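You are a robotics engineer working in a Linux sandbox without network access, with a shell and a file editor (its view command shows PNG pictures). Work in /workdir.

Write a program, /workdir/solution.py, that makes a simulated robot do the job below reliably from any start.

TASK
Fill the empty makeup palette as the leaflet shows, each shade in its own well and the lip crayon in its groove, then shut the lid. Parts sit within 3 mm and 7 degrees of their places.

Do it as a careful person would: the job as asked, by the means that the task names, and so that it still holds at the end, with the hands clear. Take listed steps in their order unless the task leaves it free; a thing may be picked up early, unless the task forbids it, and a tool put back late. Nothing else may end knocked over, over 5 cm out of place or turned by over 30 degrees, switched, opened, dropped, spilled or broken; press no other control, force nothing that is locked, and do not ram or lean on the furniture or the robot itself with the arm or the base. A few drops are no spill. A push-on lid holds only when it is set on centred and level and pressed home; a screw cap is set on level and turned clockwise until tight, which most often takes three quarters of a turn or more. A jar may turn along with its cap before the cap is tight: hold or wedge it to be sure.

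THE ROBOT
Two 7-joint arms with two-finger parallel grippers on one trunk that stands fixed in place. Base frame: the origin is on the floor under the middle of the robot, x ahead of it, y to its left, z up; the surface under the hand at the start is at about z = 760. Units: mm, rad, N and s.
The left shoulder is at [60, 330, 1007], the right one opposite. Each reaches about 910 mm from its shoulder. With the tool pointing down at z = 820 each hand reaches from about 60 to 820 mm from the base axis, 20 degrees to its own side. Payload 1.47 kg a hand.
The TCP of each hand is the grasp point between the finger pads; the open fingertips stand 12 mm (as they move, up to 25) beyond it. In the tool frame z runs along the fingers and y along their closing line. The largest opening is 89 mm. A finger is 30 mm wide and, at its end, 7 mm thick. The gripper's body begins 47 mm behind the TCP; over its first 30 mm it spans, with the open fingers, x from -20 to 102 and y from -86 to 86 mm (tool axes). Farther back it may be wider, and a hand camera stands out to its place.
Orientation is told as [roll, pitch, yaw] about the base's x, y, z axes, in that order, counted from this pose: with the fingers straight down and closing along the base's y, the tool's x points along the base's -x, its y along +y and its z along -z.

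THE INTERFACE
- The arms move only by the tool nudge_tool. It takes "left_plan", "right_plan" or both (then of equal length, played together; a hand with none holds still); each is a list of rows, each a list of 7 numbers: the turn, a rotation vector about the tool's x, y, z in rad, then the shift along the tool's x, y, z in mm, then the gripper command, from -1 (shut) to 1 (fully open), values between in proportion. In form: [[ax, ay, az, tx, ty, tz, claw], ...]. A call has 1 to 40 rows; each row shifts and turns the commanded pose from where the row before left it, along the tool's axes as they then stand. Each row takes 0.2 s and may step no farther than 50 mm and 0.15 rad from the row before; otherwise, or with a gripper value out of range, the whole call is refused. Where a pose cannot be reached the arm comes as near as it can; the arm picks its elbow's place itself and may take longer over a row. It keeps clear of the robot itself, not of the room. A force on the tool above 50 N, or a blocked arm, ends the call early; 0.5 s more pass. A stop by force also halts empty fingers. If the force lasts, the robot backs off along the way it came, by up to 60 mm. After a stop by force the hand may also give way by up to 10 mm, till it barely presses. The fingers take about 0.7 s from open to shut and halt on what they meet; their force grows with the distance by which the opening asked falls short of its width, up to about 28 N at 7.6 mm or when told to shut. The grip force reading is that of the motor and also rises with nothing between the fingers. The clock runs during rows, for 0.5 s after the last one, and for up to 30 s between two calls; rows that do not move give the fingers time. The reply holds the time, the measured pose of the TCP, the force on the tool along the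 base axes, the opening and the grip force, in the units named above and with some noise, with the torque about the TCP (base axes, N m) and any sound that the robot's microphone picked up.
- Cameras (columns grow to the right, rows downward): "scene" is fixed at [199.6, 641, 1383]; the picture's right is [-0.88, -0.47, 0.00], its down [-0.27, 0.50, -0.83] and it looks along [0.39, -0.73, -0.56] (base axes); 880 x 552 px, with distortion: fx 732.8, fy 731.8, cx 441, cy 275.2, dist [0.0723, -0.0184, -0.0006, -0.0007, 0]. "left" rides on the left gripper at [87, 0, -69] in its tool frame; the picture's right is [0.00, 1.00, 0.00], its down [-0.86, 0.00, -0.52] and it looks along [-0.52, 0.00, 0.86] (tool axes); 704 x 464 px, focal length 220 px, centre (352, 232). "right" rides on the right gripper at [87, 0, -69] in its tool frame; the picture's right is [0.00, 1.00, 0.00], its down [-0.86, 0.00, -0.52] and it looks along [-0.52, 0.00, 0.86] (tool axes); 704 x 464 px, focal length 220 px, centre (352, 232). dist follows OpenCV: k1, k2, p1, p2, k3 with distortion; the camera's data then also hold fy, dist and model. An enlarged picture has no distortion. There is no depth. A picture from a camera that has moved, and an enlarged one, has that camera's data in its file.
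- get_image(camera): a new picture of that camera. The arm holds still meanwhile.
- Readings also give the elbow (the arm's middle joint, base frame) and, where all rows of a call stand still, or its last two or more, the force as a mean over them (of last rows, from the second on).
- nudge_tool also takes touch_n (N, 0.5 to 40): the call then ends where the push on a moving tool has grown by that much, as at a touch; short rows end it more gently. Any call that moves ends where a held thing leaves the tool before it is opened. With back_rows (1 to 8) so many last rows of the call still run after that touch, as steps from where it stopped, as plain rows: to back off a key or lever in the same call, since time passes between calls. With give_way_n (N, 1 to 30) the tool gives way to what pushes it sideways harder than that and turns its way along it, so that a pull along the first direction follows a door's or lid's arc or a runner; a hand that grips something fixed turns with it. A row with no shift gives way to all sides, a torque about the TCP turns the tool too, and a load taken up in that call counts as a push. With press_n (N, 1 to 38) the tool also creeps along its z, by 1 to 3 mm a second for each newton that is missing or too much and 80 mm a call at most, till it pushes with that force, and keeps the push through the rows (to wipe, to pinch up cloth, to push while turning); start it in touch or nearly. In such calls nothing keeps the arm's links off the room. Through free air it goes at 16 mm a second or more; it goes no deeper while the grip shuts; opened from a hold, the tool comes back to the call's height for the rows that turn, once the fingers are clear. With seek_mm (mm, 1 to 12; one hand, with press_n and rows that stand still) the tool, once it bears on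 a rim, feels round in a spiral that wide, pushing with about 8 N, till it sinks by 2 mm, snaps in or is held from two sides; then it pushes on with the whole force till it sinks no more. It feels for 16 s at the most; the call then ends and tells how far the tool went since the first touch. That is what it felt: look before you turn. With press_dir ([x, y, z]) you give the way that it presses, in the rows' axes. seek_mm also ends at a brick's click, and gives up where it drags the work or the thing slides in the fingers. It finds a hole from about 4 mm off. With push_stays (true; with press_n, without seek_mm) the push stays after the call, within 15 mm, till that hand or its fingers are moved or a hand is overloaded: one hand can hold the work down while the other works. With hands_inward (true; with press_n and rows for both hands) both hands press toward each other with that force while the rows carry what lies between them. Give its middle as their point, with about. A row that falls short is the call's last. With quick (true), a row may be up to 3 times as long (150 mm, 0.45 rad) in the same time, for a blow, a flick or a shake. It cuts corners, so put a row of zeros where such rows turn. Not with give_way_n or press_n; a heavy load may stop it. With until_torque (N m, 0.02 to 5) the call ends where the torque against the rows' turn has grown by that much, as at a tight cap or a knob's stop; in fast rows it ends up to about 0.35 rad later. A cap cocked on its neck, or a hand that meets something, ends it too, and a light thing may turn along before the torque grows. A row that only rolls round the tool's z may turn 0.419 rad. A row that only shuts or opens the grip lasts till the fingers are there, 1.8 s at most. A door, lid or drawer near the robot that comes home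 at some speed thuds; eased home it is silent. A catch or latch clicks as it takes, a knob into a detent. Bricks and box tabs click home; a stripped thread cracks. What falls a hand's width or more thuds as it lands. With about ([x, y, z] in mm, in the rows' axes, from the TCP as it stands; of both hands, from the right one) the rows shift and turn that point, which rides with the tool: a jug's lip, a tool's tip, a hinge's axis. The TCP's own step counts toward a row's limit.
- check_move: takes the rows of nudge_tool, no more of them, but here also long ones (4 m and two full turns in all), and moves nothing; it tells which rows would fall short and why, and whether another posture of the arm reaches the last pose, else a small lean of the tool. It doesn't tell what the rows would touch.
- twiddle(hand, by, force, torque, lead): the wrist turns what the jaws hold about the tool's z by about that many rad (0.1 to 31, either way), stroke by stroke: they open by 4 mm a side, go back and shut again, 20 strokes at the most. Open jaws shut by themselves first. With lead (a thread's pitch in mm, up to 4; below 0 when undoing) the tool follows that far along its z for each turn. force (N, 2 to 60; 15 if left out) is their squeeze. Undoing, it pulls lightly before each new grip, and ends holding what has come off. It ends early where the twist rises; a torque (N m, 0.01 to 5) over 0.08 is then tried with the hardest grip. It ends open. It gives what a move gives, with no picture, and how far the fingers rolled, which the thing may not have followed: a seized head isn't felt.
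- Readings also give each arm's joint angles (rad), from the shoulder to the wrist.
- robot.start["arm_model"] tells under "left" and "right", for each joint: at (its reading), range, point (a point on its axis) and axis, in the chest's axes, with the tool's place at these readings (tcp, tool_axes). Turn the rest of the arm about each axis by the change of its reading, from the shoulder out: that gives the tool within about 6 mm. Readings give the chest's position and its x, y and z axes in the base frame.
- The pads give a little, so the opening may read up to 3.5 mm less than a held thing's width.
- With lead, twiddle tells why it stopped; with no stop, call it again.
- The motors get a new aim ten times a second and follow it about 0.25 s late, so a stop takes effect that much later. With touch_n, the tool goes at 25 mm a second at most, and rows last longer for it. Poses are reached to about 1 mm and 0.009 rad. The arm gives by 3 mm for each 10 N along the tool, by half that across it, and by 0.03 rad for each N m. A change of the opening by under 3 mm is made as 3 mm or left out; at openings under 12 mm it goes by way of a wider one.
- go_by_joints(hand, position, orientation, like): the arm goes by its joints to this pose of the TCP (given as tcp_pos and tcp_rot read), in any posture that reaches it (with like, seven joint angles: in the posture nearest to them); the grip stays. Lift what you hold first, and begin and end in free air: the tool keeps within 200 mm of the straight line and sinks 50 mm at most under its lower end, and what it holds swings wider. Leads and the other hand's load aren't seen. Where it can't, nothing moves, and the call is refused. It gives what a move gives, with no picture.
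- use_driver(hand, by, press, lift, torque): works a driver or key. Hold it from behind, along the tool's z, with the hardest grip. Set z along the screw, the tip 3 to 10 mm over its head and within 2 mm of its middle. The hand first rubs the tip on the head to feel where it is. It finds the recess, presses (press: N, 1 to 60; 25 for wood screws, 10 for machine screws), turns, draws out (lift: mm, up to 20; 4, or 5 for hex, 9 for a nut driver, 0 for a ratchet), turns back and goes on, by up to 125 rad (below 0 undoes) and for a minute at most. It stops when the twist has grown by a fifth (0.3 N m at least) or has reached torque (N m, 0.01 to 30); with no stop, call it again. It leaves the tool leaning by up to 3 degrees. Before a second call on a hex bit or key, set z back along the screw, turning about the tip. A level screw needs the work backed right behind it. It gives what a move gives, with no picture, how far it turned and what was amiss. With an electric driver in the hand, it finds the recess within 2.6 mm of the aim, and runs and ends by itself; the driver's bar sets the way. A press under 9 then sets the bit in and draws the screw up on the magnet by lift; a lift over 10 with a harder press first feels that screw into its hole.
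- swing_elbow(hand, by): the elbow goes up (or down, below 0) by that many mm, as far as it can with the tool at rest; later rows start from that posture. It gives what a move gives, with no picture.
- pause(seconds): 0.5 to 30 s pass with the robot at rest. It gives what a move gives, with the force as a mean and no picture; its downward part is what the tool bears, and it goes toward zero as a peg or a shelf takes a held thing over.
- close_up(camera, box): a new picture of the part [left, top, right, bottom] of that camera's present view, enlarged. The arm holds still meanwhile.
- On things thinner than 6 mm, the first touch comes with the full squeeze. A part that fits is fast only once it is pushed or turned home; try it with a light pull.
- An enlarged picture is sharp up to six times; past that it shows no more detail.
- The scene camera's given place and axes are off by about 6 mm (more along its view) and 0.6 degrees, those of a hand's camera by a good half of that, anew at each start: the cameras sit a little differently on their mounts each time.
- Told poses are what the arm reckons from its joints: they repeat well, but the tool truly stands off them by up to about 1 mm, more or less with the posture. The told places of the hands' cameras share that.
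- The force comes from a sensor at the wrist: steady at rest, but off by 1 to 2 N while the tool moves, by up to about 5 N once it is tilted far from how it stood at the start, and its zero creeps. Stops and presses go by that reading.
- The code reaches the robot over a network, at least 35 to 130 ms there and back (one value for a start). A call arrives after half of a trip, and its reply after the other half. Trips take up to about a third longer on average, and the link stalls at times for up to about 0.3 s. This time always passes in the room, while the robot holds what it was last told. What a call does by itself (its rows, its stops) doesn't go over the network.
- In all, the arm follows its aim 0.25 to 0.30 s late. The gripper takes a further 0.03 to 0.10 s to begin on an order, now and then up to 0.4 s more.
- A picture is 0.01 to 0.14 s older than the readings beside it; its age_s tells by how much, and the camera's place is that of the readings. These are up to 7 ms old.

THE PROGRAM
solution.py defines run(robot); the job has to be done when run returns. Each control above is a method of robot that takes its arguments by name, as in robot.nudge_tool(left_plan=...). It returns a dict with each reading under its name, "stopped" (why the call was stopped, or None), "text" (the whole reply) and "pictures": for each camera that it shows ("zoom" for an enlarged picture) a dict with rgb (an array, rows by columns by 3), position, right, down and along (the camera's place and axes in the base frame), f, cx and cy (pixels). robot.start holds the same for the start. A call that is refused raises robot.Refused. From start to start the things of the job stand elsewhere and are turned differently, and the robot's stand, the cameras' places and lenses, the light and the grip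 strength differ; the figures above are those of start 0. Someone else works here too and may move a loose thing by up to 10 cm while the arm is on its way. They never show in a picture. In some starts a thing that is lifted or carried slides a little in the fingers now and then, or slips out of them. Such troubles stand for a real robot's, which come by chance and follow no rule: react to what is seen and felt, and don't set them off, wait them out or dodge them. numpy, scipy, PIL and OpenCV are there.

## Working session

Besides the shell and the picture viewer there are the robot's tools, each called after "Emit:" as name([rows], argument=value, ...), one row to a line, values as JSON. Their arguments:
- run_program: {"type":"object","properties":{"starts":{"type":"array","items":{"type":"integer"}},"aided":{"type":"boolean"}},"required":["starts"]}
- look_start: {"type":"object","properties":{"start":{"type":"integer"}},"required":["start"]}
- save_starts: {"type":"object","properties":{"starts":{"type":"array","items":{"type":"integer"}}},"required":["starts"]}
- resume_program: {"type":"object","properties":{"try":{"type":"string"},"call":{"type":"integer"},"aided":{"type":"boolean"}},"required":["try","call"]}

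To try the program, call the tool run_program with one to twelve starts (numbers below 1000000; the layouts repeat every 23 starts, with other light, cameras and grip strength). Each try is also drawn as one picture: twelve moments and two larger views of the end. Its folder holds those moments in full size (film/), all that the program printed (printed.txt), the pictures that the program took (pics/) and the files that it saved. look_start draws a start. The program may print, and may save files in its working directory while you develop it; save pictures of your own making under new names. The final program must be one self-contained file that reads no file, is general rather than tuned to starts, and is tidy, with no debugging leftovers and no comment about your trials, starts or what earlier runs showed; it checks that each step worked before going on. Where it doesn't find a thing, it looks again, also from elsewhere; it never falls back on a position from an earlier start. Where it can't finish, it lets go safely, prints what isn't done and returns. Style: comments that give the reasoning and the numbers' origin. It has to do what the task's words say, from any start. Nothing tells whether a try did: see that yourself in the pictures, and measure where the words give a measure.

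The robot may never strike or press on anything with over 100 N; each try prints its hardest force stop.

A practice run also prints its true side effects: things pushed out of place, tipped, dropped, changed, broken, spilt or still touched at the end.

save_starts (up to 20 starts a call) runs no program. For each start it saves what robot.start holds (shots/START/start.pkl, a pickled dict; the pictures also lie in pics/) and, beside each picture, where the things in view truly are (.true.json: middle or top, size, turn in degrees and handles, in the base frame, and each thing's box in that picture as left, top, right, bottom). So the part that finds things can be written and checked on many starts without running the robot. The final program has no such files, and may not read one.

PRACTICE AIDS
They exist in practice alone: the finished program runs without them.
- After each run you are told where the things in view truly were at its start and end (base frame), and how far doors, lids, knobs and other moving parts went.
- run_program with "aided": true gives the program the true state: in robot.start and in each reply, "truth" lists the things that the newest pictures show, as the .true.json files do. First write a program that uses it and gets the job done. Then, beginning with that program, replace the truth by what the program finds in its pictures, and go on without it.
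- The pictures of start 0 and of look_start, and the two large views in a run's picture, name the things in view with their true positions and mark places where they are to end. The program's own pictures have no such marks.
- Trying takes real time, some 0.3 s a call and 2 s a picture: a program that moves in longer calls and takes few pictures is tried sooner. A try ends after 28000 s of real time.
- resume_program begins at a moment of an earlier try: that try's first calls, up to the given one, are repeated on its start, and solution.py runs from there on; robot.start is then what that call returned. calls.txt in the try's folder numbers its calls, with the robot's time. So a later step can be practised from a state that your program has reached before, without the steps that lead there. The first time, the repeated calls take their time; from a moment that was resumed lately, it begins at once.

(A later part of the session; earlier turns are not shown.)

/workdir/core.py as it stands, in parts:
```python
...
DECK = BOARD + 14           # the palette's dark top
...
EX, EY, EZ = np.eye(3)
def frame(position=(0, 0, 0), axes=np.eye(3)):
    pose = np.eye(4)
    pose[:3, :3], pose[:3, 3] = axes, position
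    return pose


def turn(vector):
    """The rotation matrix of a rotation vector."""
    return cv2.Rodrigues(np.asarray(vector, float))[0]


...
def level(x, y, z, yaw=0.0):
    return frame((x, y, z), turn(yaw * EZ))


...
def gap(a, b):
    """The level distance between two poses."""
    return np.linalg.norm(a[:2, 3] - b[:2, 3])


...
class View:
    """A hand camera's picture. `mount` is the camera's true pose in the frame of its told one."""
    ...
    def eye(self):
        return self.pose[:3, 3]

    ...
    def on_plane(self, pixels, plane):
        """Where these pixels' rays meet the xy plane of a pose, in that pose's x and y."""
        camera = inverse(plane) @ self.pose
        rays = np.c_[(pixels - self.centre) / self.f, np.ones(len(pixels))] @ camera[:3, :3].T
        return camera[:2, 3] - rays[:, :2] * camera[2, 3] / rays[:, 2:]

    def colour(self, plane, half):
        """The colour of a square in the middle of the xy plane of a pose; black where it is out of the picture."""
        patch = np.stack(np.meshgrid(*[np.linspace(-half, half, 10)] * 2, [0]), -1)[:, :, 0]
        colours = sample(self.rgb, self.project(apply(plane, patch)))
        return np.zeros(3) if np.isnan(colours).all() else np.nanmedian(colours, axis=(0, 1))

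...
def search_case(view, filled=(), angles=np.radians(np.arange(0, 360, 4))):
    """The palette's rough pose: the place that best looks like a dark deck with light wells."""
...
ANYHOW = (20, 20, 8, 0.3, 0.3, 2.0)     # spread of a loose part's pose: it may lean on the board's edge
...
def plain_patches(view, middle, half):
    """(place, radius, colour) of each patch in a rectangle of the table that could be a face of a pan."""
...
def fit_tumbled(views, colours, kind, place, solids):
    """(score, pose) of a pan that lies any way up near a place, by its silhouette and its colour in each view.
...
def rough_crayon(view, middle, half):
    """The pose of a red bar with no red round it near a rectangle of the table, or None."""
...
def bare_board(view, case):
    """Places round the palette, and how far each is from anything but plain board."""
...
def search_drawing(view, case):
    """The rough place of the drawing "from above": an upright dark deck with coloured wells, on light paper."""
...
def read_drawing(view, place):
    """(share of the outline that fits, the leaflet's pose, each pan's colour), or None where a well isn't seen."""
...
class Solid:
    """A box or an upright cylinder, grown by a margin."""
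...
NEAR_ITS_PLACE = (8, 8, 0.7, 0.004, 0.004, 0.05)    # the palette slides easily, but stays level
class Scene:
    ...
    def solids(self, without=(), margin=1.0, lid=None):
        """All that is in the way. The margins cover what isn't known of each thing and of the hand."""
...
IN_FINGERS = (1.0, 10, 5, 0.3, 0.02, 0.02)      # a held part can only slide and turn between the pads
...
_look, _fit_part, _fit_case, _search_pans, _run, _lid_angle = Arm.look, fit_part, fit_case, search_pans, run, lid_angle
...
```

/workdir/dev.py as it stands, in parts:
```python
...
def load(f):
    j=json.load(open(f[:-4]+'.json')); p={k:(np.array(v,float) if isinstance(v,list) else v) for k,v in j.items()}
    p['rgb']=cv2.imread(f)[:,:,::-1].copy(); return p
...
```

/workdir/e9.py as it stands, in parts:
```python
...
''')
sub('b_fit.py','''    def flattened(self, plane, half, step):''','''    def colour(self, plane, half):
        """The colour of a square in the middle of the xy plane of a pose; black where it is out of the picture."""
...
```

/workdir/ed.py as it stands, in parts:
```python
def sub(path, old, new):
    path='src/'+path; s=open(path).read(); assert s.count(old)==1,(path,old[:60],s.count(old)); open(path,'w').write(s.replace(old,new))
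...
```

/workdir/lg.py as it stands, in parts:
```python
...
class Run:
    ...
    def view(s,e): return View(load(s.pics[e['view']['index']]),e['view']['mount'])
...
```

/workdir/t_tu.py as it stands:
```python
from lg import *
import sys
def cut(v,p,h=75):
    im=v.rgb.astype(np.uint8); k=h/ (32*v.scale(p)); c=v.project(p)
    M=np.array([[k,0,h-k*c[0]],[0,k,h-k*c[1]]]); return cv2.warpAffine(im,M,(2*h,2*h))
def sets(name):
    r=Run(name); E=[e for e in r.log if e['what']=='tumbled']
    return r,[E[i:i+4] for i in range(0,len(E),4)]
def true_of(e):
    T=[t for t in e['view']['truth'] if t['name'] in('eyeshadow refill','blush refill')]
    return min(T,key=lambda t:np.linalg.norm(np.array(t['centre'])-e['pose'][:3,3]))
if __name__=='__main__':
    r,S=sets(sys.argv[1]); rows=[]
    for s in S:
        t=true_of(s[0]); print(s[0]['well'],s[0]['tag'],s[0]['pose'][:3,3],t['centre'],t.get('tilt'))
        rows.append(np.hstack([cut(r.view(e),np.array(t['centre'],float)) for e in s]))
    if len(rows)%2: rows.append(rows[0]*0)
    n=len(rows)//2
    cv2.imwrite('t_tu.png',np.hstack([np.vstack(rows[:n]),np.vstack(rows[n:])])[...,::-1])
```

```bash
cd /workdir; cat t_search.py; echo ----; cat t_fp.py; echo ----; ls -d runs/*/dump.pkl | wc -l; nproc; ls runs | tail -80 | tr '\n' ' '
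```

```text
from core import *
from dev import *
import time
np.set_printoptions(suppress=True,precision=1,linewidth=170)
M=pickle.load(open('cal.pkl','rb'))
for s in range(13):
    D=data(s); c=D['case']['centre']; seen={}; t0=time.time(); extra=[]; cr=[]
    for m in D['meta']:
        if m['tag']!='survey': continue
        v=View(m['pic'],M[s][1][m['hand']]); mid=m['tcp'][0][:2]+[-20,0]
        for p in search_pans(v,mid,(230,230)):
            t=min(D['parts'],key=lambda t:np.linalg.norm(p.pose[:2,3]-t['centre'][:2])); d=p.pose[:3,3]-t['centre']
            if np.linalg.norm(d)<8 and ('blush' in t['name'])==(p.kind=='round'): seen.setdefault(tuple(t['centre']),[]).append(round(float(np.linalg.norm(d)),1))
            else: extra.append((p.kind,p.pose[:3,3].round().tolist(),round(float(p.quality),2),p.colour))
        p=search_crayon(v,mid,(230,230)); t=[t for t in D['parts'] if 'crayon' in t['name']][0]
        if p: cr.append((p.pose[:3,3]-t['centre'],round(np.degrees(wrap(yaw_of(p.pose)+np.pi/2-np.radians(t['yaw']),np.pi)),1),round(p.quality,2)))
    print(s,round(time.time()-t0,1),'missed',[(t['name'][:5],t['centre'],t['tilt']) for t in D['parts'] if tuple(t['centre']) not in seen and 'crayon' not in t['name']],'extra',extra,'\n    crayon',t['centre'],t['tilt'],cr,list(seen.values()))
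----
from t_tu import *
from multiprocessing import Pool
cv2.setNumThreads(1)
def job(a):
    name,i=a; r,S=sets(name); s=S[i]
    T=[t for e in s for t in e['view']['truth'] if t['name'] in('eyeshadow refill','blush refill','lip crayon')]
    t=true_of(s[0]); c=np.array(t['centre'],float); own=np.linalg.norm(c-s[0]['pose'][:3,3])<25
    views=[r.view(e) for e in s]; out=[]
    seeds=[[(round(float(p[1]),1),round(float(np.linalg.norm(shade(p[2])-s[0]['shade'])),2)) for p in plain_patches(v,c[:2],(66,95)) if np.linalg.norm(p[0][:2]-c[:2])<18] for v in views]
    out.append(f"{name[-2:]} {s[0]['well']} {s[0]['tag']} {own} seeds {seeds}")
    P=plain_patches(views[0],s[0]['pose'][:2,3],(45,60)); fp=[]
    for place,rad,col in P:
        near=min(T,key=lambda t:np.linalg.norm(t['centre'][:2]-place[:2])); d=np.linalg.norm(near['centre'][:2]-place[:2])
        res=[]
        for k in('square','round'):
            sc,p=fit_tumbled(views[1:],k,place,col); res.append((round(float(sc),2),int(np.linalg.norm(p[:3,3]-near['centre']))))
        out.append(f"      {'TRUE '+near['name'][:3] if d<20 else 'false   '} d {d:.0f} r {rad:.1f} {col.astype(int)} {res}")
    return '\n'.join(out)
if __name__=='__main__':
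    J=[(n,i) for n in('052_start72','052_start88') for i in range(len(sets(n)[1]))]
    for x in Pool(2).imap(job,J): print(x,flush=True)
----
94
2
030_start19 030_start20 030_start21 030_start22 031_start19 032_start19 033_start19 034_start19 035_start24 035_start27 035_start36 035_start42 036_start47 037_start50 037_start52 037_start54 037_start57 037_start58 037_start59 037_start63 037_start64 038_start64 039_start58 040_start58 041_start58 042_start58 043_start58 044_start58 045_start58 046_start58 047_start58 048_start58 049_start58 050_start87 051_start70 051_start72 051_start73 051_start76 051_start79 051_start81 051_start82 051_start88 052_start72 052_start88 053_start76 053_start88 054_start70 054_start72 054_start73 054_start79 054_start81 054_start87 055_start100 056_start64 056_start70 056_start73 057_start70 058_start73 059_start101 059_start102 059_start103 059_start104 059_start110 059_start116 060_start101 060_start105 060_start106 061_start200 062_start201 062_start202 062_start203 062_start204 062_start205 062_start206 062_start207 062_start208 062_start209 062_start210 062_start211 062_start212 
```

```bash
cd /workdir; cat > t_detour.py <<'E'
from lg import *
import core,sys
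from multiprocessing import Pool
cv2.setNumThreads(1)
core.say=lambda *a: None
old=core.strength
def new(look,before,at,after):
    if look!=THIN_LINE: return old(look,before,at,after)
    n=lambda a: np.linalg.norm(a,axis=-1)
    return (n(at-before)+n(after-at)-n(after-before))/2
def job(d):
    r=Run(d[5:-9]); out=[]
    for i,e in enumerate(r.log):
        if not e['view'] or e['view']['index']>=len(r.pics): continue
        if e['what']=='part' and e['kind']!='crayon':
            v=r.view(e); res=[]
            for f in (old,new):
                core.strength=f
                p=core._fit_part(v,e['kind'],e['rough'],e['spread'],solids(e['hiding']))
                res.append(p and (p.pose,p.quality))
            out.append((d,i,'part',e['by'],res,e['view']['truth'],e['kind']))
        if e['what']=='search' and 'patches' in e:
            v=r.view(e); res=[]
            for f in (old,new):
                core.strength=f
                res.append([(p.kind,p.pose,p.quality) for p in core._search_pans(v,e['patches'])])
            out.append((d,i,'search',e['by'],res,e['view']['truth'],None))
    return out
if __name__=='__main__':
    ds=sorted(glob.glob('runs/0[2-6]*/dump.pkl'))
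    ds=[d for d in ds if not 38<=int(d[5:8])<=50]
    print(len(ds),flush=True)
    R=[]
    for x in Pool(2).imap(job,ds):
        R+=x; print(len(R),flush=True); pickle.dump(R,open('detour.pkl','wb'))
E
time timeout 570 python3 t_detour.py | tail -3
```

```text
3741
3841
3957multiprocessing.pool.RemoteTraceback: 
"""
Traceback (most recent call last):
  File "/workdir/t_detour.py", line 19, in job
    p=core._fit_part(v,e['kind'],e['rough'],e['spread'],solids(e['hiding']))
  File "/workdir/core.py", line 742, in fit_part
    fit_pan(view, kind, rough, rough, free, (5, 4, 3, 2, 1.2, 0.8, 0.6), hiding),
    ~~~~~~~^^^^^^^^^^^^^^^^^^^^^^^^^^^^^^^^^^^^^^^^^^^^^^^^^^^^^^^^^^^^^^^^^^^^^
  File "/workdir/core.py", line 577, in fit_pan
    pose, matches = fit(view, OUTLINES[kind], start, spread, reaches, prior, hiding)
                    ~~~^^^^^^^^^^^^^^^^^^^^^^^^^^^^^^^^^^^^^^^^^^^^^^^^^^^^^^^^^^^^^
  File "/workdir/core.py", line 392, in fit
    matches = Matches(view, outline, pose, reach, hiding)
  File "/workdir/core.py", line 341, in __init__
    profile = colours(offsets - span), colours(offsets), colours(offsets + span)
              ~~~~~~~^^^^^^^^^^^^^^^^
  File "/workdir/core.py", line 339, in colours
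    return np.mean([sample(view.log, places + t * along[:, None]) for t in (-1.5, 0, 1.5)], axis=0)
                    ~~~~~~^^^^^^^^^^^^^^^^^^^^^^^^^^^^^^^^^^^^^^^
  File "/workdir/core.py", line 186, in sample
    return cv2.remap(image, pixels.astype(np.float32), None, cv2.INTER_LINEAR,
           ~~~~~~~~~^^^^^^^^^^^^^^^^^^^^^^^^^^^^^^^^^^^^^^^^^^^^^^^^^^^^^^^^^^
cv2.error: OpenCV(4.12.0) /io/opencv/modules/imgproc/src/imgwarp.cpp:1703: error: (-215:Assertion failed) !_map1.empty() in function 'remap'

"""

The above exception was the direct cause of the following exception:

Traceback (most recent call last):
  File "/workdir/t_detour.py", line 34, in <module>
    for x in Pool(2).imap(job,ds):
             ~~~~~~~~~~~~^^^^^^^^
cv2.error: OpenCV(4.12.0) /io/opencv/modules/imgproc/src/imgwarp.cpp:1703: error: (-215:Assertion failed) !_map1.empty() in function 'remap'


real	4m19.870s
user	8m17.227s
sys	0m7.101s
```

```bash
cd /workdir; cp -r src src_v61; cp final.py final_v61.py; python3 - <<'E'
from ed import sub
sub('b_fit.py','''    return cv2.remap(image, pixels''','''    if not pixels.size:
        return np.empty(pixels.shape[:2] + image.shape[2:])
    return cv2.remap(image, pixels''')
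E
./build.sh; cp final_v61.py solution.py
cat > t_fuzz.py <<'E'
from lg import *
import core,warnings,traceback,collections,time
core.say=lambda *a: None
warnings.simplefilter('error')
D='runs/062_start205/pics/'
case,mounts=pickle.load(open('c205.pkl','rb'))
fs=sorted(glob.glob(D+'*_zoom.png')); rng=np.random.default_rng(1); errs=collections.Counter(); t0=time.time(); n=0
while time.time()-t0<240:
    n+=1
    p=load(fs[rng.integers(len(fs))])
    mode=rng.integers(6)
    if mode==0: p['rgb']=np.full_like(p['rgb'],rng.choice([0,255,128]))
    v=View(p,np.eye(4))
    m=v.on_plane(np.array([[352.,232]]),frame((0,0,776)))[0]
    at=np.r_[m+rng.normal(0,rng.choice([10,80,400]),2),773+rng.normal(0,rng.choice([1,10,150]))]
    rough=frame(at,turn(rng.normal(0,rng.choice([.01,.3,2]),3))@turn(rng.uniform(0,7)*EZ))
    hid=[Solid(rough,(-200,-200,-50),(200,200,rng.choice([50,3])))] if rng.random()<.3 else []
    kind=rng.choice(['square','round','crayon'])
    lv=level(*at[:2],DECK,rng.uniform(0,7))
    filled=list(np.flatnonzero(rng.random(11)<rng.choice([0,.5,1])))
    tests={'part':lambda:core._fit_part(v,kind,rough,ANYHOW,hid),'fingers':lambda:core._fit_part(v,kind,rough,IN_FINGERS,hid),
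      'case':lambda:core._fit_case(v,lv,filled,NEAR_ITS_PLACE,(8,5,3,2,1.2,1.),hid),'lid':lambda:core._lid_angle(v,lv),
      'patches':lambda:core._search_pans(v,plain_patches(v,at[:2],(66,95))),'crayon':lambda:rough_crayon(v,at[:2],(66,95)),
      'tumbled':lambda:fit_tumbled([v],[v.colour(rough,5)],'square',at,hid or [Solid(np.eye(4),(0,-900,710),(1200,900,760))]),
      'board':lambda:bare_board(v,lv),'drawing':lambda:read_drawing(v,at),'sdrawing':lambda:search_drawing(v,lv),
      'scase':lambda:search_case(v,filled,np.radians([0,4]))}
    name=list(tests)[rng.integers(len(tests))]
    try: tests[name]()
    except Exception as e:
        tb=[f for f in traceback.extract_tb(e.__traceback__) if 'core.py' in f.filename][-1]
        errs[(name,type(e).__name__,str(e)[:60],tb.name,tb.line[:70],mode==0)]+=1
print(n)
for k,c in sorted(errs.items()): print(c,k)
E
python3 t_fuzz.py
```

```text
2256
53 ('board', 'RuntimeWarning', 'All-NaN slice encountered', 'bare_board', 'board = np.nanmedian(tint[(from_case > 15) & (from_case < 40)], axis=0', np.False_)
11 ('board', 'RuntimeWarning', 'All-NaN slice encountered', 'bare_board', 'board = np.nanmedian(tint[(from_case > 15) & (from_case < 40)], axis=0', np.True_)
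7 ('fingers', 'RuntimeWarning', 'Mean of empty slice.', 'fit_crayon', 'quality = 1.5 * (hits[~band & ~end].mean() + min(hits[end].sum() / 10,', np.False_)
14 ('part', 'RuntimeWarning', 'Mean of empty slice.', 'fit_crayon', 'quality = 1.5 * (hits[~band & ~end].mean() + min(hits[end].sum() / 10,', np.False_)
6 ('part', 'RuntimeWarning', 'Mean of empty slice.', 'fit_crayon', 'quality = 1.5 * (hits[~band & ~end].mean() + min(hits[end].sum() / 10,', np.True_)
102 ('sdrawing', 'RuntimeWarning', 'All-NaN slice encountered', 'search_drawing', 'bright = np.where(np.isnan(bright), np.nanmedian(bright), bright)', np.False_)
19 ('sdrawing', 'RuntimeWarning', 'All-NaN slice encountered', 'search_drawing', 'bright = np.where(np.isnan(bright), np.nanmedian(bright), bright)', np.True_)Exception ignored in: <_io.FileIO name='c205.pkl' mode='rb' closefd=True>
Traceback (most recent call last):
  File "/workdir/t_fuzz.py", line 6, in <module>
    case,mounts=pickle.load(open('c205.pkl','rb'))
ResourceWarning: unclosed file <_io.BufferedReader name='c205.pkl'>
Exception ignored in: <_io.FileIO name='runs/062_start205/pics/184_zoom.json' mode='rb' closefd=True>
Traceback (most recent call last):
  File "/workdir/dev.py", line 4, in load
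    j=json.load(open(f[:-4]+'.json')); p={k:(np.array(v,float) if isinstance(v,list) else v) for k,v in j.items()}
ResourceWarning: unclosed file <_io.TextIOWrapper name='runs/062_start205/pics/184_zoom.json' mode='r' encoding='UTF-8'>
Exception ignored in: <_io.FileIO name='runs/062_start205/pics/585_zoom.json' mode='rb' closefd=True>
Traceback (most recent call last):
  File "/workdir/dev.py", line 4, in load
    j=json.load(open(f[:-4]+'.json')); p={k:(np.array(v,float) if isinstance(v,list) else v) for k,v in j.items()}
ResourceWarning: unclosed file <_io.TextIOWrapper name='runs/062_start205/pics/585_zoom.json' mode='r' encoding='UTF-8'>
Exception ignored in: <_io.FileIO name='runs/062_start205/pics/040_zoom.json' mode='rb' closefd=True>
Traceback (most recent call last):
  File "/workdir/dev.py", line 4, in load
    j=json.load(open(f[:-4]+'.json')); p={k:(np.array(v,float) if isinstance(v,list) else v) for k,v in j.items()}
ResourceWarning: unclosed file <_io.TextIOWrapper name='runs/062_start205/pics/040_zoom.json' mode='r' encoding='UTF-8'>
Exception ignored in: <_io.FileIO name='runs/062_start205/pics/779_zoom.json' mode='rb' closefd=True>
Traceback (most recent call last):
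  File "/workdir/dev.py", line 4, in load
    j=json.load(open(f[:-4]+'.json')); p={k:(np.array(v,float) if isinstance(v,list) else v) for k,v in j.items()}
ResourceWarning: unclosed file <_io.TextIOWrapper name='runs/062_start205/pics/779_zoom.json' mode='r' encoding='UTF-8'>
Exception ignored in: <_io.FileIO name='runs/062_start205/pics/083_zoom.json' mode='rb' closefd=True>
Traceback (most recent call last):
  File "/workdir/dev.py", line 4, in load
    j=json.load(open(f[:-4]+'.json')); p={k:(np.array(v,float) if isinstance(v,list) else v) for k,v in j.items()}
ResourceWarning: unclosed file <_io.TextIOWrapper name='runs/062_start205/pics/083_zoom.json' mode='r' encoding='UTF-8'>
Exception ignored in: <_io.FileIO name='runs/062_start205/pics/319_zoom.json' mode='rb' closefd=True>
Traceback (most recent call last):
  File "/workdir/dev.py", line 4, in load
    j=json.load(open(f[:-4]+'.json')); p={k:(np.array(v,float) if isinstance(v,list) else v) for k,v in j.items()}
ResourceWarning: unclosed file <_io.TextIOWrapper name='runs/062_start205/pics/319_zoom.json' mode='r' encoding='UTF-8'>
Exception ignored in: <_io.FileIO name='runs/062_start205/pics/208_zoom.json' mode='rb' closefd=True>
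Traceback (most recent call last):
  File "/workdir/dev.py", line 4, in load
    j=json.load(open(f[:-4]+'.json')); p={k:(np.array(v,float) if isinstance(v,list) else v) for k,v in j.items()}
ResourceWarning: unclosed file <_io.TextIOWrapper name='runs/062_start205/pics/208_zoom.json' mode='r' encoding='UTF-8'>
Exception ignored in: <_io.FileIO name='runs/062_start205/pics/024_zoom.json' mode='rb' closefd=True>
Traceback (most recent call last):
  File "/workdir/dev.py", line 4, in load
    j=json.load(open(f[:-4]+'.json')); p={k:(np.array(v,float) if isinstance(v,list) else v) for k,v in j.items()}
ResourceWarning: unclosed file <_io.TextIOWrapper name='runs/062_start205/pics/024_zoom.json' mode='r' encoding='UTF-8'>
Exception ignored in: <_io.FileIO name='runs/062_start205/pics/603_zoom.json' mode='rb' closefd=True>
Traceback (most recent call last):
  File "/workdir/dev.py", line 4, in load
    j=json.load(open(f[:-4]+'.json')); p={k:(np.array(v,float) if isinstance(v,list) else v) for k,v in j.items()}
ResourceWarning: unclosed file <_io.TextIOWrapper name='runs/062_start205/pics/603_zoom.json' mode='r' encoding='UTF-8'>
Exception ignored in: <_io.FileIO name='runs/062_start205/pics/109_zoom.json' mode='rb' closefd=True>
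Traceback (most recent call last):
  File "/workdir/dev.py", line 4, in load
    j=json.load(open(f[:-4]+'.json')); p={k:(np.array(v,float) if isinstance(v,list) else v) for k,v in j.items()}
ResourceWarning: unclosed file <_io.TextIOWrapper name='runs/062_start205/pics/109_zoom.json' mode='r' encoding='UTF-8'>
Exception ignored in: <_io.FileIO name='runs/062_start205/pics/1038_zoom.json' mode='rb' closefd=True>
Traceback (most recent call last):
  File "/workdir/dev.py", line 4, in load
    j=json.load(open(f[:-4]+'.json')); p={k:(np.array(v,float) if isinstance(v,list) else v) for k,v in j.items()}
ResourceWarning: unclosed file <_io.TextIOWrapper name='runs/062_start205/pics/1038_zoom.json' mode='r' encoding='UTF-8'>
Exception ignored in: <_io.FileIO name='runs/062_start205/pics/072_zoom.json' mode='rb' closefd=True>
Traceback (most recent call last):
  File "/workdir/dev.py", line 4, in load
    j=json.load(open(f[:-4]+'.json')); p={k:(np.array(v,float) if isinstance(v,list) else v) for k,v in j.items()}
ResourceWarning: unclosed file <_io.TextIOWrapper name='runs/062_start205/pics/072_zoom.json' mode='r' encoding='UTF-8'>
Exception ignored in: <_io.FileIO name='runs/062_start205/pics/023_zoom.json' mode='rb' closefd=True>
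Traceback (most recent call last):
  File "/workdir/dev.py", line 4, in load
    j=json.load(open(f[:-4]+'.json')); p={k:(np.array(v,float) if isinstance(v,list) else v) for k,v in j.items()}
ResourceWarning: unclosed file <_io.TextIOWrapper name='runs/062_start205/pics/023_zoom.json' mode='r' encoding='UTF-8'>
Exception ignored in: <_io.FileIO name='runs/062_start205/pics/874_zoom.json' mode='rb' closefd=True>
Traceback (most recent call last):
  File "/workdir/dev.py", line 4, in load
    j=json.load(open(f[:-4]+'.json')); p={k:(np.array(v,float) if isinstance(v,list) else v) for k,v in j.items()}
ResourceWarning: unclosed file <_io.TextIOWrapper name='runs/062_start205/pics/874_zoom.json' mode='r' encoding='UTF-8'>
Exception ignored in: <_io.FileIO name='runs/062_start205/pics/665_zoom.json' mode='rb' closefd=True>
Traceback (most recent call last):
  File "/workdir/dev.py", line 4, in load
    j=json.load(open(f[:-4]+'.json')); p={k:(np.array(v,float) if isinstance(v,list) else v) for k,v in j.items()}
ResourceWarning: unclosed file <_io.TextIOWrapper name='runs/062_start205/pics/665_zoom.json' mode='r' encoding='UTF-8'>
Exception ignored in: <_io.FileIO name='runs/062_start205/pics/832_zoom.json' mode='rb' closefd=True>
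Traceback (most recent call last):
  File "/workdir/dev.py", line 4, in load
    j=json.load(open(f[:-4]+'.json')); p={k:(np.array(v,float) if isinstance(v,list) else v) for k,v in j.items()}
ResourceWarning: unclosed file <_io.TextIOWrapper name='runs/062_start205/pics/832_zoom.json' mode='r' encoding='UTF-8'>
Exception ignored in: <_io.FileIO name='runs/062_start205/pics/1209_zoom.json' mode='rb' closefd=True>
Traceback (most recent call last):
  File "/workdir/dev.py", line 4, in load
    j=json.load(open(f[:-4]+'.json')); p={k:(np.array(v,float) if isinstance(v,list) else v) for k,v in j.items()}
ResourceWarning: unclosed file <_io.TextIOWrapper name='runs/062_start205/pics/1209_zoom.json' mode='r' encoding='UTF-8'>
Exception ignored in: <_io.FileIO name='runs/062_start205/pics/1440_zoom.json' mode='rb' closefd=True>
Traceback (most recent call last):
  File "/workdir/dev.py", line 4, in load
    j=json.load(open(f[:-4]+'.json')); p={k:(np.array(v,float) if isinstance(v,list) else v) for k,v in j.items()}
ResourceWarning: unclosed file <_io.TextIOWrapper name='runs/062_start205/pics/1440_zoom.json' mode='r' encoding='UTF-8'>
Exception ignored in: <_io.FileIO name='runs/062_start205/pics/1118_zoom.json' mode='rb' closefd=True>
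Traceback (most recent call last):
  File "/workdir/dev.py", line 4, in load
    j=json.load(open(f[:-4]+'.json')); p={k:(np.array(v,float) if isinstance(v,list) else v) for k,v in j.items()}
ResourceWarning: unclosed file <_io.TextIOWrapper name='runs/062_start205/pics/1118_zoom.json' mode='r' encoding='UTF-8'>
Exception ignored in: <_io.FileIO name='runs/062_start205/pics/794_zoom.json' mode='rb' closefd=True>
Traceback (most recent call last):
  File "/workdir/dev.py", line 4, in load
    j=json.load(open(f[:-4]+'.json')); p={k:(np.array(v,float) if isinstance(v,list) else v) for k,v in j.items()}
ResourceWarning: unclosed file <_io.TextIOWrapper name='runs/062_start205/pics/794_zoom.json' mode='r' encoding='UTF-8'>
Exception ignored in: <_io.FileIO name='runs/062_start205/pics/1267_zoom.json' mode='rb' closefd=True>
Traceback (most recent call last):
  File "/workdir/dev.py", line 4, in load
    j=json.load(open(f[:-4]+'.json')); p={k:(np.array(v,float) if isinstance(v,list) else v) for k,v in j.items()}
ResourceWarning: unclosed file <_io.TextIOWrapper name='runs/062_start205/pics/1267_zoom.json' mode='r' encoding='UTF-8'>
Exception ignored in: <_io.FileIO name='runs/062_start205/pics/1429_zoom.json' mode='rb' closefd=True>
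Traceback (most recent call last):
  File "/workdir/dev.py", line 4, in load
    j=json.load(open(f[:-4]+'.json')); p={k:(np.array(v,float) if isinstance(v,list) else v) for k,v in j.items()}
ResourceWarning: unclosed file <_io.TextIOWrapper name='runs/062_start205/pics/1429_zoom.json' mode='r' encoding='UTF-8'>
Exception ignored in: <_io.FileIO name='runs/062_start205/pics/1331_zoom.json' mode='rb' closefd=True>
Traceback (most recent call last):
  File "/workdir/dev.py", line 4, in load
    j=json.load(open(f[:-4]+'.json')); p={k:(np.array(v,float) if isinstance(v,list) else v) for k,v in j.items()}
ResourceWarning: unclosed file <_io.TextIOWrapper name='runs/062_start205/pics/1331_zoom.json' mode='r' encoding='UTF-8'>
Exception ignored in: <_io.FileIO name='runs/062_start205/pics/1070_zoom.json' mode='rb' closefd=True>
Traceback (most recent call last):
  File "/workdir/dev.py", line 4, in load
    j=json.load(open(f[:-4]+'.json')); p={k:(np.array(v,float) if isinstance(v,list) else v) for k,v in j.items()}
ResourceWarning: unclosed file <_io.TextIOWrapper name='runs/062_start205/pics/1070_zoom.json' mode='r' encoding='UTF-8'>
Exception ignored in: <_io.FileIO name='runs/062_start205/pics/737_zoom.json' mode='rb' closefd=True>
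Traceback (most recent call last):
  File "/workdir/dev.py", line 4, in load
    j=json.load(open(f[:-4]+'.json')); p={k:(np.array(v,float) if isinstance(v,list) else v) for k,v in j.items()}
ResourceWarning: unclosed file <_io.TextIOWrapper name='runs/062_start205/pics/737_zoom.json' mode='r' encoding='UTF-8'>
Exception ignored in: <_io.FileIO name='runs/062_start205/pics/138_zoom.json' mode='rb' closefd=True>
Traceback (most recent call last):
  File "/workdir/dev.py", line 4, in load
    j=json.load(open(f[:-4]+'.json')); p={k:(np.array(v,float) if isinstance(v,list) else v) for k,v in j.items()}
ResourceWarning: unclosed file <_io.TextIOWrapper name='runs/062_start205/pics/138_zoom.json' mode='r' encoding='UTF-8'>
Exception ignored in: <_io.FileIO name='runs/062_start205/pics/1157_zoom.json' mode='rb' closefd=True>
Traceback (most recent call last):
  File "/workdir/dev.py", line 4, in load
    j=json.load(open(f[:-4]+'.json')); p={k:(np.array(v,float) if isinstance(v,list) else v) for k,v in j.items()}
ResourceWarning: unclosed file <_io.TextIOWrapper name='runs/062_start205/pics/1157_zoom.json' mode='r' encoding='UTF-8'>
Exception ignored in: <_io.FileIO name='runs/062_start205/pics/156_zoom.json' mode='rb' closefd=True>
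Traceback (most recent call last):
  File "/workdir/dev.py", line 4, in load
    j=json.load(open(f[:-4]+'.json')); p={k:(np.array(v,float) if isinstance(v,list) else v) for k,v in j.items()}
ResourceWarning: unclosed file <_io.TextIOWrapper name='runs/062_start205/pics/156_zoom.json' mode='r' encoding='UTF-8'>
Exception ignored in: <_io.FileIO name='runs/062_start205/pics/153_zoom.json' mode='rb' closefd=True>
Traceback (most recent call last):
  File "/workdir/dev.py", line 4, in load
    j=json.load(open(f[:-4]+'.json')); p={k:(np.array(v,float) if isinstance(v,list) else v) for k,v in j.items()}
ResourceWarning: unclosed file <_io.TextIOWrapper name='runs/062_start205/pics/153_zoom.json' mode='r' encoding='UTF-8'>
Exception ignored in: <_io.FileIO name='runs/062_start205/pics/130_zoom.json' mode='rb' closefd=True>
Traceback (most recent call last):
  File "/workdir/dev.py", line 4, in load
    j=json.load(open(f[:-4]+'.json')); p={k:(np.array(v,float) if isinstance(v,list) else v) for k,v in j.items()}
ResourceWarning: unclosed file <_io.TextIOWrapper name='runs/062_start205/pics/130_zoom.json' mode='r' encoding='UTF-8'>
Exception ignored in: <_io.FileIO name='runs/062_start205/pics/058_zoom.json' mode='rb' closefd=True>
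Traceback (most recent call last):
  File "/workdir/dev.py", line 4, in load
    j=json.load(open(f[:-4]+'.json')); p={k:(np.array(v,float) if isinstance(v,list) else v) for k,v in j.items()}
ResourceWarning: unclosed file <_io.TextIOWrapper name='runs/062_start205/pics/058_zoom.json' mode='r' encoding='UTF-8'>
Exception ignored in: <_io.FileIO name='runs/062_start205/pics/516_zoom.json' mode='rb' closefd=True>
Traceback (most recent call last):
  File "/workdir/dev.py", line 4, in load
    j=json.load(open(f[:-4]+'.json')); p={k:(np.array(v,float) if isinstance(v,list) else v) for k,v in j.items()}
ResourceWarning: unclosed file <_io.TextIOWrapper name='runs/062_start205/pics/516_zoom.json' mode='r' encoding='UTF-8'>
Exception ignored in: <_io.FileIO name='runs/062_start205/pics/009_zoom.json' mode='rb' closefd=True>
Traceback (most recent call last):
  File "/workdir/dev.py", line 4, in load
    j=json.load(open(f[:-4]+'.json')); p={k:(np.array(v,float) if isinstance(v,list) else v) for k,v in j.items()}
ResourceWarning: unclosed file <_io.TextIOWrapper name='runs/062_start205/pics/009_zoom.json' mode='r' encoding='UTF-8'>
Exception ignored in: <_io.FileIO name='runs/062_start205/pics/932_zoom.json' mode='rb' closefd=True>
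Traceback (most recent call last):
  File "/workdir/dev.py", line 4, in load
    j=json.load(open(f[:-4]+'.json')); p={k:(np.array(v,float) if isinstance(v,list) else v) for k,v in j.items()}
ResourceWarning: unclosed file <_io.TextIOWrapper name='runs/062_start205/pics/932_zoom.json' mode='r' encoding='UTF-8'>
Exception ignored in: <_io.FileIO name='runs/062_start205/pics/483_zoom.json' mode='rb' closefd=True>
< truncated lines 177-11113 >
.../dev.py", line 4, in load
    j=json.load(open(f[:-4]+'.json')); p={k:(np.array(v,float) if isinstance(v,list) else v) for k,v in j.items()}
ResourceWarning: unclosed file <_io.TextIOWrapper name='runs/062_start205/pics/897_zoom.json' mode='r' encoding='UTF-8'>
Exception ignored in: <_io.FileIO name='runs/062_start205/pics/162_zoom.json' mode='rb' closefd=True>
Traceback (most recent call last):
  File "/workdir/dev.py", line 4, in load
    j=json.load(open(f[:-4]+'.json')); p={k:(np.array(v,float) if isinstance(v,list) else v) for k,v in j.items()}
ResourceWarning: unclosed file <_io.TextIOWrapper name='runs/062_start205/pics/162_zoom.json' mode='r' encoding='UTF-8'>
Exception ignored in: <_io.FileIO name='runs/062_start205/pics/1148_zoom.json' mode='rb' closefd=True>
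Traceback (most recent call last):
  File "/workdir/dev.py", line 4, in load
    j=json.load(open(f[:-4]+'.json')); p={k:(np.array(v,float) if isinstance(v,list) else v) for k,v in j.items()}
ResourceWarning: unclosed file <_io.TextIOWrapper name='runs/062_start205/pics/1148_zoom.json' mode='r' encoding='UTF-8'>
Exception ignored in: <_io.FileIO name='runs/062_start205/pics/118_zoom.json' mode='rb' closefd=True>
Traceback (most recent call last):
  File "/workdir/dev.py", line 4, in load
    j=json.load(open(f[:-4]+'.json')); p={k:(np.array(v,float) if isinstance(v,list) else v) for k,v in j.items()}
ResourceWarning: unclosed file <_io.TextIOWrapper name='runs/062_start205/pics/118_zoom.json' mode='r' encoding='UTF-8'>
Exception ignored in: <_io.FileIO name='runs/062_start205/pics/223_zoom.json' mode='rb' closefd=True>
Traceback (most recent call last):
  File "/workdir/dev.py", line 4, in load
    j=json.load(open(f[:-4]+'.json')); p={k:(np.array(v,float) if isinstance(v,list) else v) for k,v in j.items()}
ResourceWarning: unclosed file <_io.TextIOWrapper name='runs/062_start205/pics/223_zoom.json' mode='r' encoding='UTF-8'>
Exception ignored in: <_io.FileIO name='runs/062_start205/pics/540_zoom.json' mode='rb' closefd=True>
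Traceback (most recent call last):
  File "/workdir/dev.py", line 4, in load
    j=json.load(open(f[:-4]+'.json')); p={k:(np.array(v,float) if isinstance(v,list) else v) for k,v in j.items()}
ResourceWarning: unclosed file <_io.TextIOWrapper name='runs/062_start205/pics/540_zoom.json' mode='r' encoding='UTF-8'>
Exception ignored in: <_io.FileIO name='runs/062_start205/pics/089_zoom.json' mode='rb' closefd=True>
Traceback (most recent call last):
  File "/workdir/dev.py", line 4, in load
    j=json.load(open(f[:-4]+'.json')); p={k:(np.array(v,float) if isinstance(v,list) else v) for k,v in j.items()}
ResourceWarning: unclosed file <_io.TextIOWrapper name='runs/062_start205/pics/089_zoom.json' mode='r' encoding='UTF-8'>
Exception ignored in: <_io.FileIO name='runs/062_start205/pics/061_zoom.json' mode='rb' closefd=True>
Traceback (most recent call last):
  File "/workdir/dev.py", line 4, in load
    j=json.load(open(f[:-4]+'.json')); p={k:(np.array(v,float) if isinstance(v,list) else v) for k,v in j.items()}
ResourceWarning: unclosed file <_io.TextIOWrapper name='runs/062_start205/pics/061_zoom.json' mode='r' encoding='UTF-8'>
Exception ignored in: <_io.FileIO name='runs/062_start205/pics/1367_zoom.json' mode='rb' closefd=True>
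Traceback (most recent call last):
  File "/workdir/dev.py", line 4, in load
    j=json.load(open(f[:-4]+'.json')); p={k:(np.array(v,float) if isinstance(v,list) else v) for k,v in j.items()}
ResourceWarning: unclosed file <_io.TextIOWrapper name='runs/062_start205/pics/1367_zoom.json' mode='r' encoding='UTF-8'>
Exception ignored in: <_io.FileIO name='runs/062_start205/pics/886_zoom.json' mode='rb' closefd=True>
Traceback (most recent call last):
  File "/workdir/dev.py", line 4, in load
    j=json.load(open(f[:-4]+'.json')); p={k:(np.array(v,float) if isinstance(v,list) else v) for k,v in j.items()}
ResourceWarning: unclosed file <_io.TextIOWrapper name='runs/062_start205/pics/886_zoom.json' mode='r' encoding='UTF-8'>
Exception ignored in: <_io.FileIO name='runs/062_start205/pics/1408_zoom.json' mode='rb' closefd=True>
Traceback (most recent call last):
  File "/workdir/dev.py", line 4, in load
    j=json.load(open(f[:-4]+'.json')); p={k:(np.array(v,float) if isinstance(v,list) else v) for k,v in j.items()}
ResourceWarning: unclosed file <_io.TextIOWrapper name='runs/062_start205/pics/1408_zoom.json' mode='r' encoding='UTF-8'>
Exception ignored in: <_io.FileIO name='runs/062_start205/pics/128_zoom.json' mode='rb' closefd=True>
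Traceback (most recent call last):
  File "/workdir/dev.py", line 4, in load
    j=json.load(open(f[:-4]+'.json')); p={k:(np.array(v,float) if isinstance(v,list) else v) for k,v in j.items()}
ResourceWarning: unclosed file <_io.TextIOWrapper name='runs/062_start205/pics/128_zoom.json' mode='r' encoding='UTF-8'>
Exception ignored in: <_io.FileIO name='runs/062_start205/pics/704_zoom.json' mode='rb' closefd=True>
Traceback (most recent call last):
  File "/workdir/dev.py", line 4, in load
    j=json.load(open(f[:-4]+'.json')); p={k:(np.array(v,float) if isinstance(v,list) else v) for k,v in j.items()}
ResourceWarning: unclosed file <_io.TextIOWrapper name='runs/062_start205/pics/704_zoom.json' mode='r' encoding='UTF-8'>
Exception ignored in: <_io.FileIO name='runs/062_start205/pics/457_zoom.json' mode='rb' closefd=True>
Traceback (most recent call last):
  File "/workdir/dev.py", line 4, in load
    j=json.load(open(f[:-4]+'.json')); p={k:(np.array(v,float) if isinstance(v,list) else v) for k,v in j.items()}
ResourceWarning: unclosed file <_io.TextIOWrapper name='runs/062_start205/pics/457_zoom.json' mode='r' encoding='UTF-8'>
Exception ignored in: <_io.FileIO name='runs/062_start205/pics/198_zoom.json' mode='rb' closefd=True>
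Traceback (most recent call last):
  File "/workdir/dev.py", line 4, in load
    j=json.load(open(f[:-4]+'.json')); p={k:(np.array(v,float) if isinstance(v,list) else v) for k,v in j.items()}
ResourceWarning: unclosed file <_io.TextIOWrapper name='runs/062_start205/pics/198_zoom.json' mode='r' encoding='UTF-8'>
Exception ignored in: <_io.FileIO name='runs/062_start205/pics/524_zoom.json' mode='rb' closefd=True>
Traceback (most recent call last):
  File "/workdir/dev.py", line 4, in load
    j=json.load(open(f[:-4]+'.json')); p={k:(np.array(v,float) if isinstance(v,list) else v) for k,v in j.items()}
ResourceWarning: unclosed file <_io.TextIOWrapper name='runs/062_start205/pics/524_zoom.json' mode='r' encoding='UTF-8'>
Exception ignored in: <_io.FileIO name='runs/062_start205/pics/429_zoom.json' mode='rb' closefd=True>
Traceback (most recent call last):
  File "/workdir/dev.py", line 4, in load
    j=json.load(open(f[:-4]+'.json')); p={k:(np.array(v,float) if isinstance(v,list) else v) for k,v in j.items()}
ResourceWarning: unclosed file <_io.TextIOWrapper name='runs/062_start205/pics/429_zoom.json' mode='r' encoding='UTF-8'>
Exception ignored in: <_io.FileIO name='runs/062_start205/pics/1261_zoom.json' mode='rb' closefd=True>
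Traceback (most recent call last):
  File "/workdir/dev.py", line 4, in load
    j=json.load(open(f[:-4]+'.json')); p={k:(np.array(v,float) if isinstance(v,list) else v) for k,v in j.items()}
ResourceWarning: unclosed file <_io.TextIOWrapper name='runs/062_start205/pics/1261_zoom.json' mode='r' encoding='UTF-8'>
Exception ignored in: <_io.FileIO name='runs/062_start205/pics/1311_zoom.json' mode='rb' closefd=True>
Traceback (most recent call last):
  File "/workdir/dev.py", line 4, in load
    j=json.load(open(f[:-4]+'.json')); p={k:(np.array(v,float) if isinstance(v,list) else v) for k,v in j.items()}
ResourceWarning: unclosed file <_io.TextIOWrapper name='runs/062_start205/pics/1311_zoom.json' mode='r' encoding='UTF-8'>
Exception ignored in: <_io.FileIO name='runs/062_start205/pics/063_zoom.json' mode='rb' closefd=True>
Traceback (most recent call last):
  File "/workdir/dev.py", line 4, in load
    j=json.load(open(f[:-4]+'.json')); p={k:(np.array(v,float) if isinstance(v,list) else v) for k,v in j.items()}
ResourceWarning: unclosed file <_io.TextIOWrapper name='runs/062_start205/pics/063_zoom.json' mode='r' encoding='UTF-8'>
Exception ignored in: <_io.FileIO name='runs/062_start205/pics/153_zoom.json' mode='rb' closefd=True>
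Traceback (most recent call last):
  File "/workdir/dev.py", line 4, in load
    j=json.load(open(f[:-4]+'.json')); p={k:(np.array(v,float) if isinstance(v,list) else v) for k,v in j.items()}
ResourceWarning: unclosed file <_io.TextIOWrapper name='runs/062_start205/pics/153_zoom.json' mode='r' encoding='UTF-8'>
Exception ignored in: <_io.FileIO name='runs/062_start205/pics/697_zoom.json' mode='rb' closefd=True>
Traceback (most recent call last):
  File "/workdir/dev.py", line 4, in load
    j=json.load(open(f[:-4]+'.json')); p={k:(np.array(v,float) if isinstance(v,list) else v) for k,v in j.items()}
ResourceWarning: unclosed file <_io.TextIOWrapper name='runs/062_start205/pics/697_zoom.json' mode='r' encoding='UTF-8'>
Exception ignored in: <_io.FileIO name='runs/062_start205/pics/166_zoom.json' mode='rb' closefd=True>
Traceback (most recent call last):
  File "/workdir/dev.py", line 4, in load
    j=json.load(open(f[:-4]+'.json')); p={k:(np.array(v,float) if isinstance(v,list) else v) for k,v in j.items()}
ResourceWarning: unclosed file <_io.TextIOWrapper name='runs/062_start205/pics/166_zoom.json' mode='r' encoding='UTF-8'>
Exception ignored in: <_io.FileIO name='runs/062_start205/pics/186_zoom.json' mode='rb' closefd=True>
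Traceback (most recent call last):
  File "/workdir/dev.py", line 4, in load
    j=json.load(open(f[:-4]+'.json')); p={k:(np.array(v,float) if isinstance(v,list) else v) for k,v in j.items()}
ResourceWarning: unclosed file <_io.TextIOWrapper name='runs/062_start205/pics/186_zoom.json' mode='r' encoding='UTF-8'>
Exception ignored in: <_io.FileIO name='runs/062_start205/pics/202_zoom.json' mode='rb' closefd=True>
Traceback (most recent call last):
  File "/workdir/dev.py", line 4, in load
    j=json.load(open(f[:-4]+'.json')); p={k:(np.array(v,float) if isinstance(v,list) else v) for k,v in j.items()}
ResourceWarning: unclosed file <_io.TextIOWrapper name='runs/062_start205/pics/202_zoom.json' mode='r' encoding='UTF-8'>
Exception ignored in: <_io.FileIO name='runs/062_start205/pics/024_zoom.json' mode='rb' closefd=True>
Traceback (most recent call last):
  File "/workdir/dev.py", line 4, in load
    j=json.load(open(f[:-4]+'.json')); p={k:(np.array(v,float) if isinstance(v,list) else v) for k,v in j.items()}
ResourceWarning: unclosed file <_io.TextIOWrapper name='runs/062_start205/pics/024_zoom.json' mode='r' encoding='UTF-8'>
Exception ignored in: <_io.FileIO name='runs/062_start205/pics/304_zoom.json' mode='rb' closefd=True>
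Traceback (most recent call last):
  File "/workdir/dev.py", line 4, in load
    j=json.load(open(f[:-4]+'.json')); p={k:(np.array(v,float) if isinstance(v,list) else v) for k,v in j.items()}
ResourceWarning: unclosed file <_io.TextIOWrapper name='runs/062_start205/pics/304_zoom.json' mode='r' encoding='UTF-8'>
Exception ignored in: <_io.FileIO name='runs/062_start205/pics/1265_zoom.json' mode='rb' closefd=True>
Traceback (most recent call last):
  File "/workdir/dev.py", line 4, in load
    j=json.load(open(f[:-4]+'.json')); p={k:(np.array(v,float) if isinstance(v,list) else v) for k,v in j.items()}
ResourceWarning: unclosed file <_io.TextIOWrapper name='runs/062_start205/pics/1265_zoom.json' mode='r' encoding='UTF-8'>
Exception ignored in: <_io.FileIO name='runs/062_start205/pics/610_zoom.json' mode='rb' closefd=True>
Traceback (most recent call last):
  File "/workdir/dev.py", line 4, in load
    j=json.load(open(f[:-4]+'.json')); p={k:(np.array(v,float) if isinstance(v,list) else v) for k,v in j.items()}
ResourceWarning: unclosed file <_io.TextIOWrapper name='runs/062_start205/pics/610_zoom.json' mode='r' encoding='UTF-8'>
Exception ignored in: <_io.FileIO name='runs/062_start205/pics/1261_zoom.json' mode='rb' closefd=True>
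Traceback (most recent call last):
  File "/workdir/dev.py", line 4, in load
    j=json.load(open(f[:-4]+'.json')); p={k:(np.array(v,float) if isinstance(v,list) else v) for k,v in j.items()}
ResourceWarning: unclosed file <_io.TextIOWrapper name='runs/062_start205/pics/1261_zoom.json' mode='r' encoding='UTF-8'>
Exception ignored in: <_io.FileIO name='runs/062_start205/pics/772_zoom.json' mode='rb' closefd=True>
Traceback (most recent call last):
  File "/workdir/dev.py", line 4, in load
    j=json.load(open(f[:-4]+'.json')); p={k:(np.array(v,float) if isinstance(v,list) else v) for k,v in j.items()}
ResourceWarning: unclosed file <_io.TextIOWrapper name='runs/062_start205/pics/772_zoom.json' mode='r' encoding='UTF-8'>
Exception ignored in: <_io.FileIO name='runs/062_start205/pics/909_zoom.json' mode='rb' closefd=True>
Traceback (most recent call last):
  File "/workdir/dev.py", line 4, in load
    j=json.load(open(f[:-4]+'.json')); p={k:(np.array(v,float) if isinstance(v,list) else v) for k,v in j.items()}
ResourceWarning: unclosed file <_io.TextIOWrapper name='runs/062_start205/pics/909_zoom.json' mode='r' encoding='UTF-8'>
Exception ignored in: <_io.FileIO name='runs/062_start205/pics/1129_zoom.json' mode='rb' closefd=True>
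Traceback (most recent call last):
  File "/workdir/dev.py", line 4, in load
    j=json.load(open(f[:-4]+'.json')); p={k:(np.array(v,float) if isinstance(v,list) else v) for k,v in j.items()}
ResourceWarning: unclosed file <_io.TextIOWrapper name='runs/062_start205/pics/1129_zoom.json' mode='r' encoding='UTF-8'>
Exception ignored in: <_io.FileIO name='runs/062_start205/pics/368_zoom.json' mode='rb' closefd=True>
Traceback (most recent call last):
  File "/workdir/dev.py", line 4, in load
    j=json.load(open(f[:-4]+'.json')); p={k:(np.array(v,float) if isinstance(v,list) else v) for k,v in j.items()}
ResourceWarning: unclosed file <_io.TextIOWrapper name='runs/062_start205/pics/368_zoom.json' mode='r' encoding='UTF-8'>
Exception ignored in: <_io.FileIO name='runs/062_start205/pics/1473_zoom.json' mode='rb' closefd=True>
Traceback (most recent call last):
  File "/workdir/dev.py", line 4, in load
    j=json.load(open(f[:-4]+'.json')); p={k:(np.array(v,float) if isinstance(v,list) else v) for k,v in j.items()}
ResourceWarning: unclosed file <_io.TextIOWrapper name='runs/062_start205/pics/1473_zoom.json' mode='r' encoding='UTF-8'>
```

```bash
cd /workdir; (timeout 570 python3 t_detour.py 2>&1 | tail -2)
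```

```text
4210
4302
```

```bash
cd /workdir; cat > t_detour2.py <<'E'
from lg import *
import collections
R=pickle.load(open('detour.pkl','rb'))
print(len(R), len({r[0] for r in R}))
st=collections.defaultdict(list)
for d,i,what,by,res,truth,kind in R:
    if what!='part': continue
    a,b=res; st[by.split('/')[0]].append((a is not None,b is not None,a[1] if a else np.nan,b[1] if b else np.nan,np.linalg.norm((a[0]-b[0])[:3,3]) if a and b else np.nan,d,i))
for k,v in st.items():
    A=np.array([x[:5] for x in v],float)
    print(k,len(v),'old',int(A[:,0].sum()),'new',int(A[:,1].sum()),'only old',int((A[:,0]>A[:,1]).sum()),'only new',int((A[:,0]<A[:,1]).sum()),'q5',np.nanpercentile(A[:,2],[2,10,50]),np.nanpercentile(A[:,3],[2,10,50]),'dpos',np.nanpercentile(A[:,4],[50,95,100]))
    print('    ',[(x[5][5:-9],x[6],round(float(np.nanmax(x[2:4])),2),'new' if x[1] else 'old') for x in v if x[0]!=x[1]][:30])
o=n=0; only=[]
for d,i,what,by,res,truth,kind in R:
    if what!='search': continue
    a,b=res; o+=len(a); n+=len(b)
    for name,x,y in (('old',a,b),('new',b,a)):
        for k,p,q in x:
            if not any(k==k2 and gap(p,p2)<6 for k2,p2,_ in y): only.append((d[5:-9],i,name,k,p[:3,3].round().tolist(),round(float(q),2)))
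print(o,n)
for x in only: print(x)
pickle.dump(only,open('only.pkl','wb'))
E
python3 t_detour2.py 2>&1 | cut -c1-900 | head -90
```

```text
4302 68
take 849 old 826 new 826 only old 0 only new 0 q5 [2.62 2.9  3.  ] [2.63 2.92 3.  ] dpos [0.01 0.05 1.07]
     []
measure_over_well 667 old 665 new 665 only old 0 only new 0 q5 [2.57 2.71 2.86] [2.59 2.72 2.88] dpos [0.01 0.07 2.9 ]
     []
insert 12 old 12 new 12 only old 0 only new 0 q5 [2.58 2.66 2.88] [2.58 2.66 2.88] dpos [0.01 0.03 0.03]
     []
check_seat 1331 old 1331 new 1331 only old 0 only new 0 q5 [2.78 2.94 3.  ] [2.88 2.97 3.  ] dpos [0.01 0.05 0.6 ]
     []
set_down 29 old 29 new 29 only old 0 only new 0 q5 [2.7  2.93 3.  ] [2.62 2.89 3.  ] dpos [0.01 0.06 1.9 ]
     []
look_at 665 old 341 new 343 only old 3 only new 5 q5 [2.83 2.95 3.  ] [2.82 2.95 3.  ] dpos [0.02 0.13 9.64]
     [('021_start4', 82, 2.33, 'new'), ('022_start4', 68, 2.5, 'new'), ('025_start9', 81, 2.34, 'new'), ('051_start76', 42, 2.97, 'new'), ('053_start88', 27, 2.84, 'old'), ('054_start72', 148, 2.37, 'new'), ('054_start87', 73, 3.0, 'old'), ('059_start110', 34, 3.0, 'old')]
695 704
('054_start70', 10, 'new', 'square', [598.0, -344.0, 771.0], 2.5)
('054_start72', 19, 'new', 'square', [503.0, 270.0, 772.0], 3.0)
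('054_start72', 28, 'new', 'square', [502.0, 271.0, 773.0], 2.97)
('054_start72', 72, 'new', 'square', [503.0, 270.0, 772.0], 3.0)
('054_start79', 19, 'new', 'round', [408.0, 221.0, 769.0], 2.56)
('054_start79', 94, 'new', 'square', [550.0, 88.0, 788.0], 2.58)
('057_start70', 12, 'new', 'square', [598.0, -345.0, 771.0], 2.67)
('059_start102', 19, 'new', 'round', [408.0, 221.0, 769.0], 2.58)
('059_start104', 14, 'new', 'square', [554.0, 36.0, 772.0], 3.0)
```

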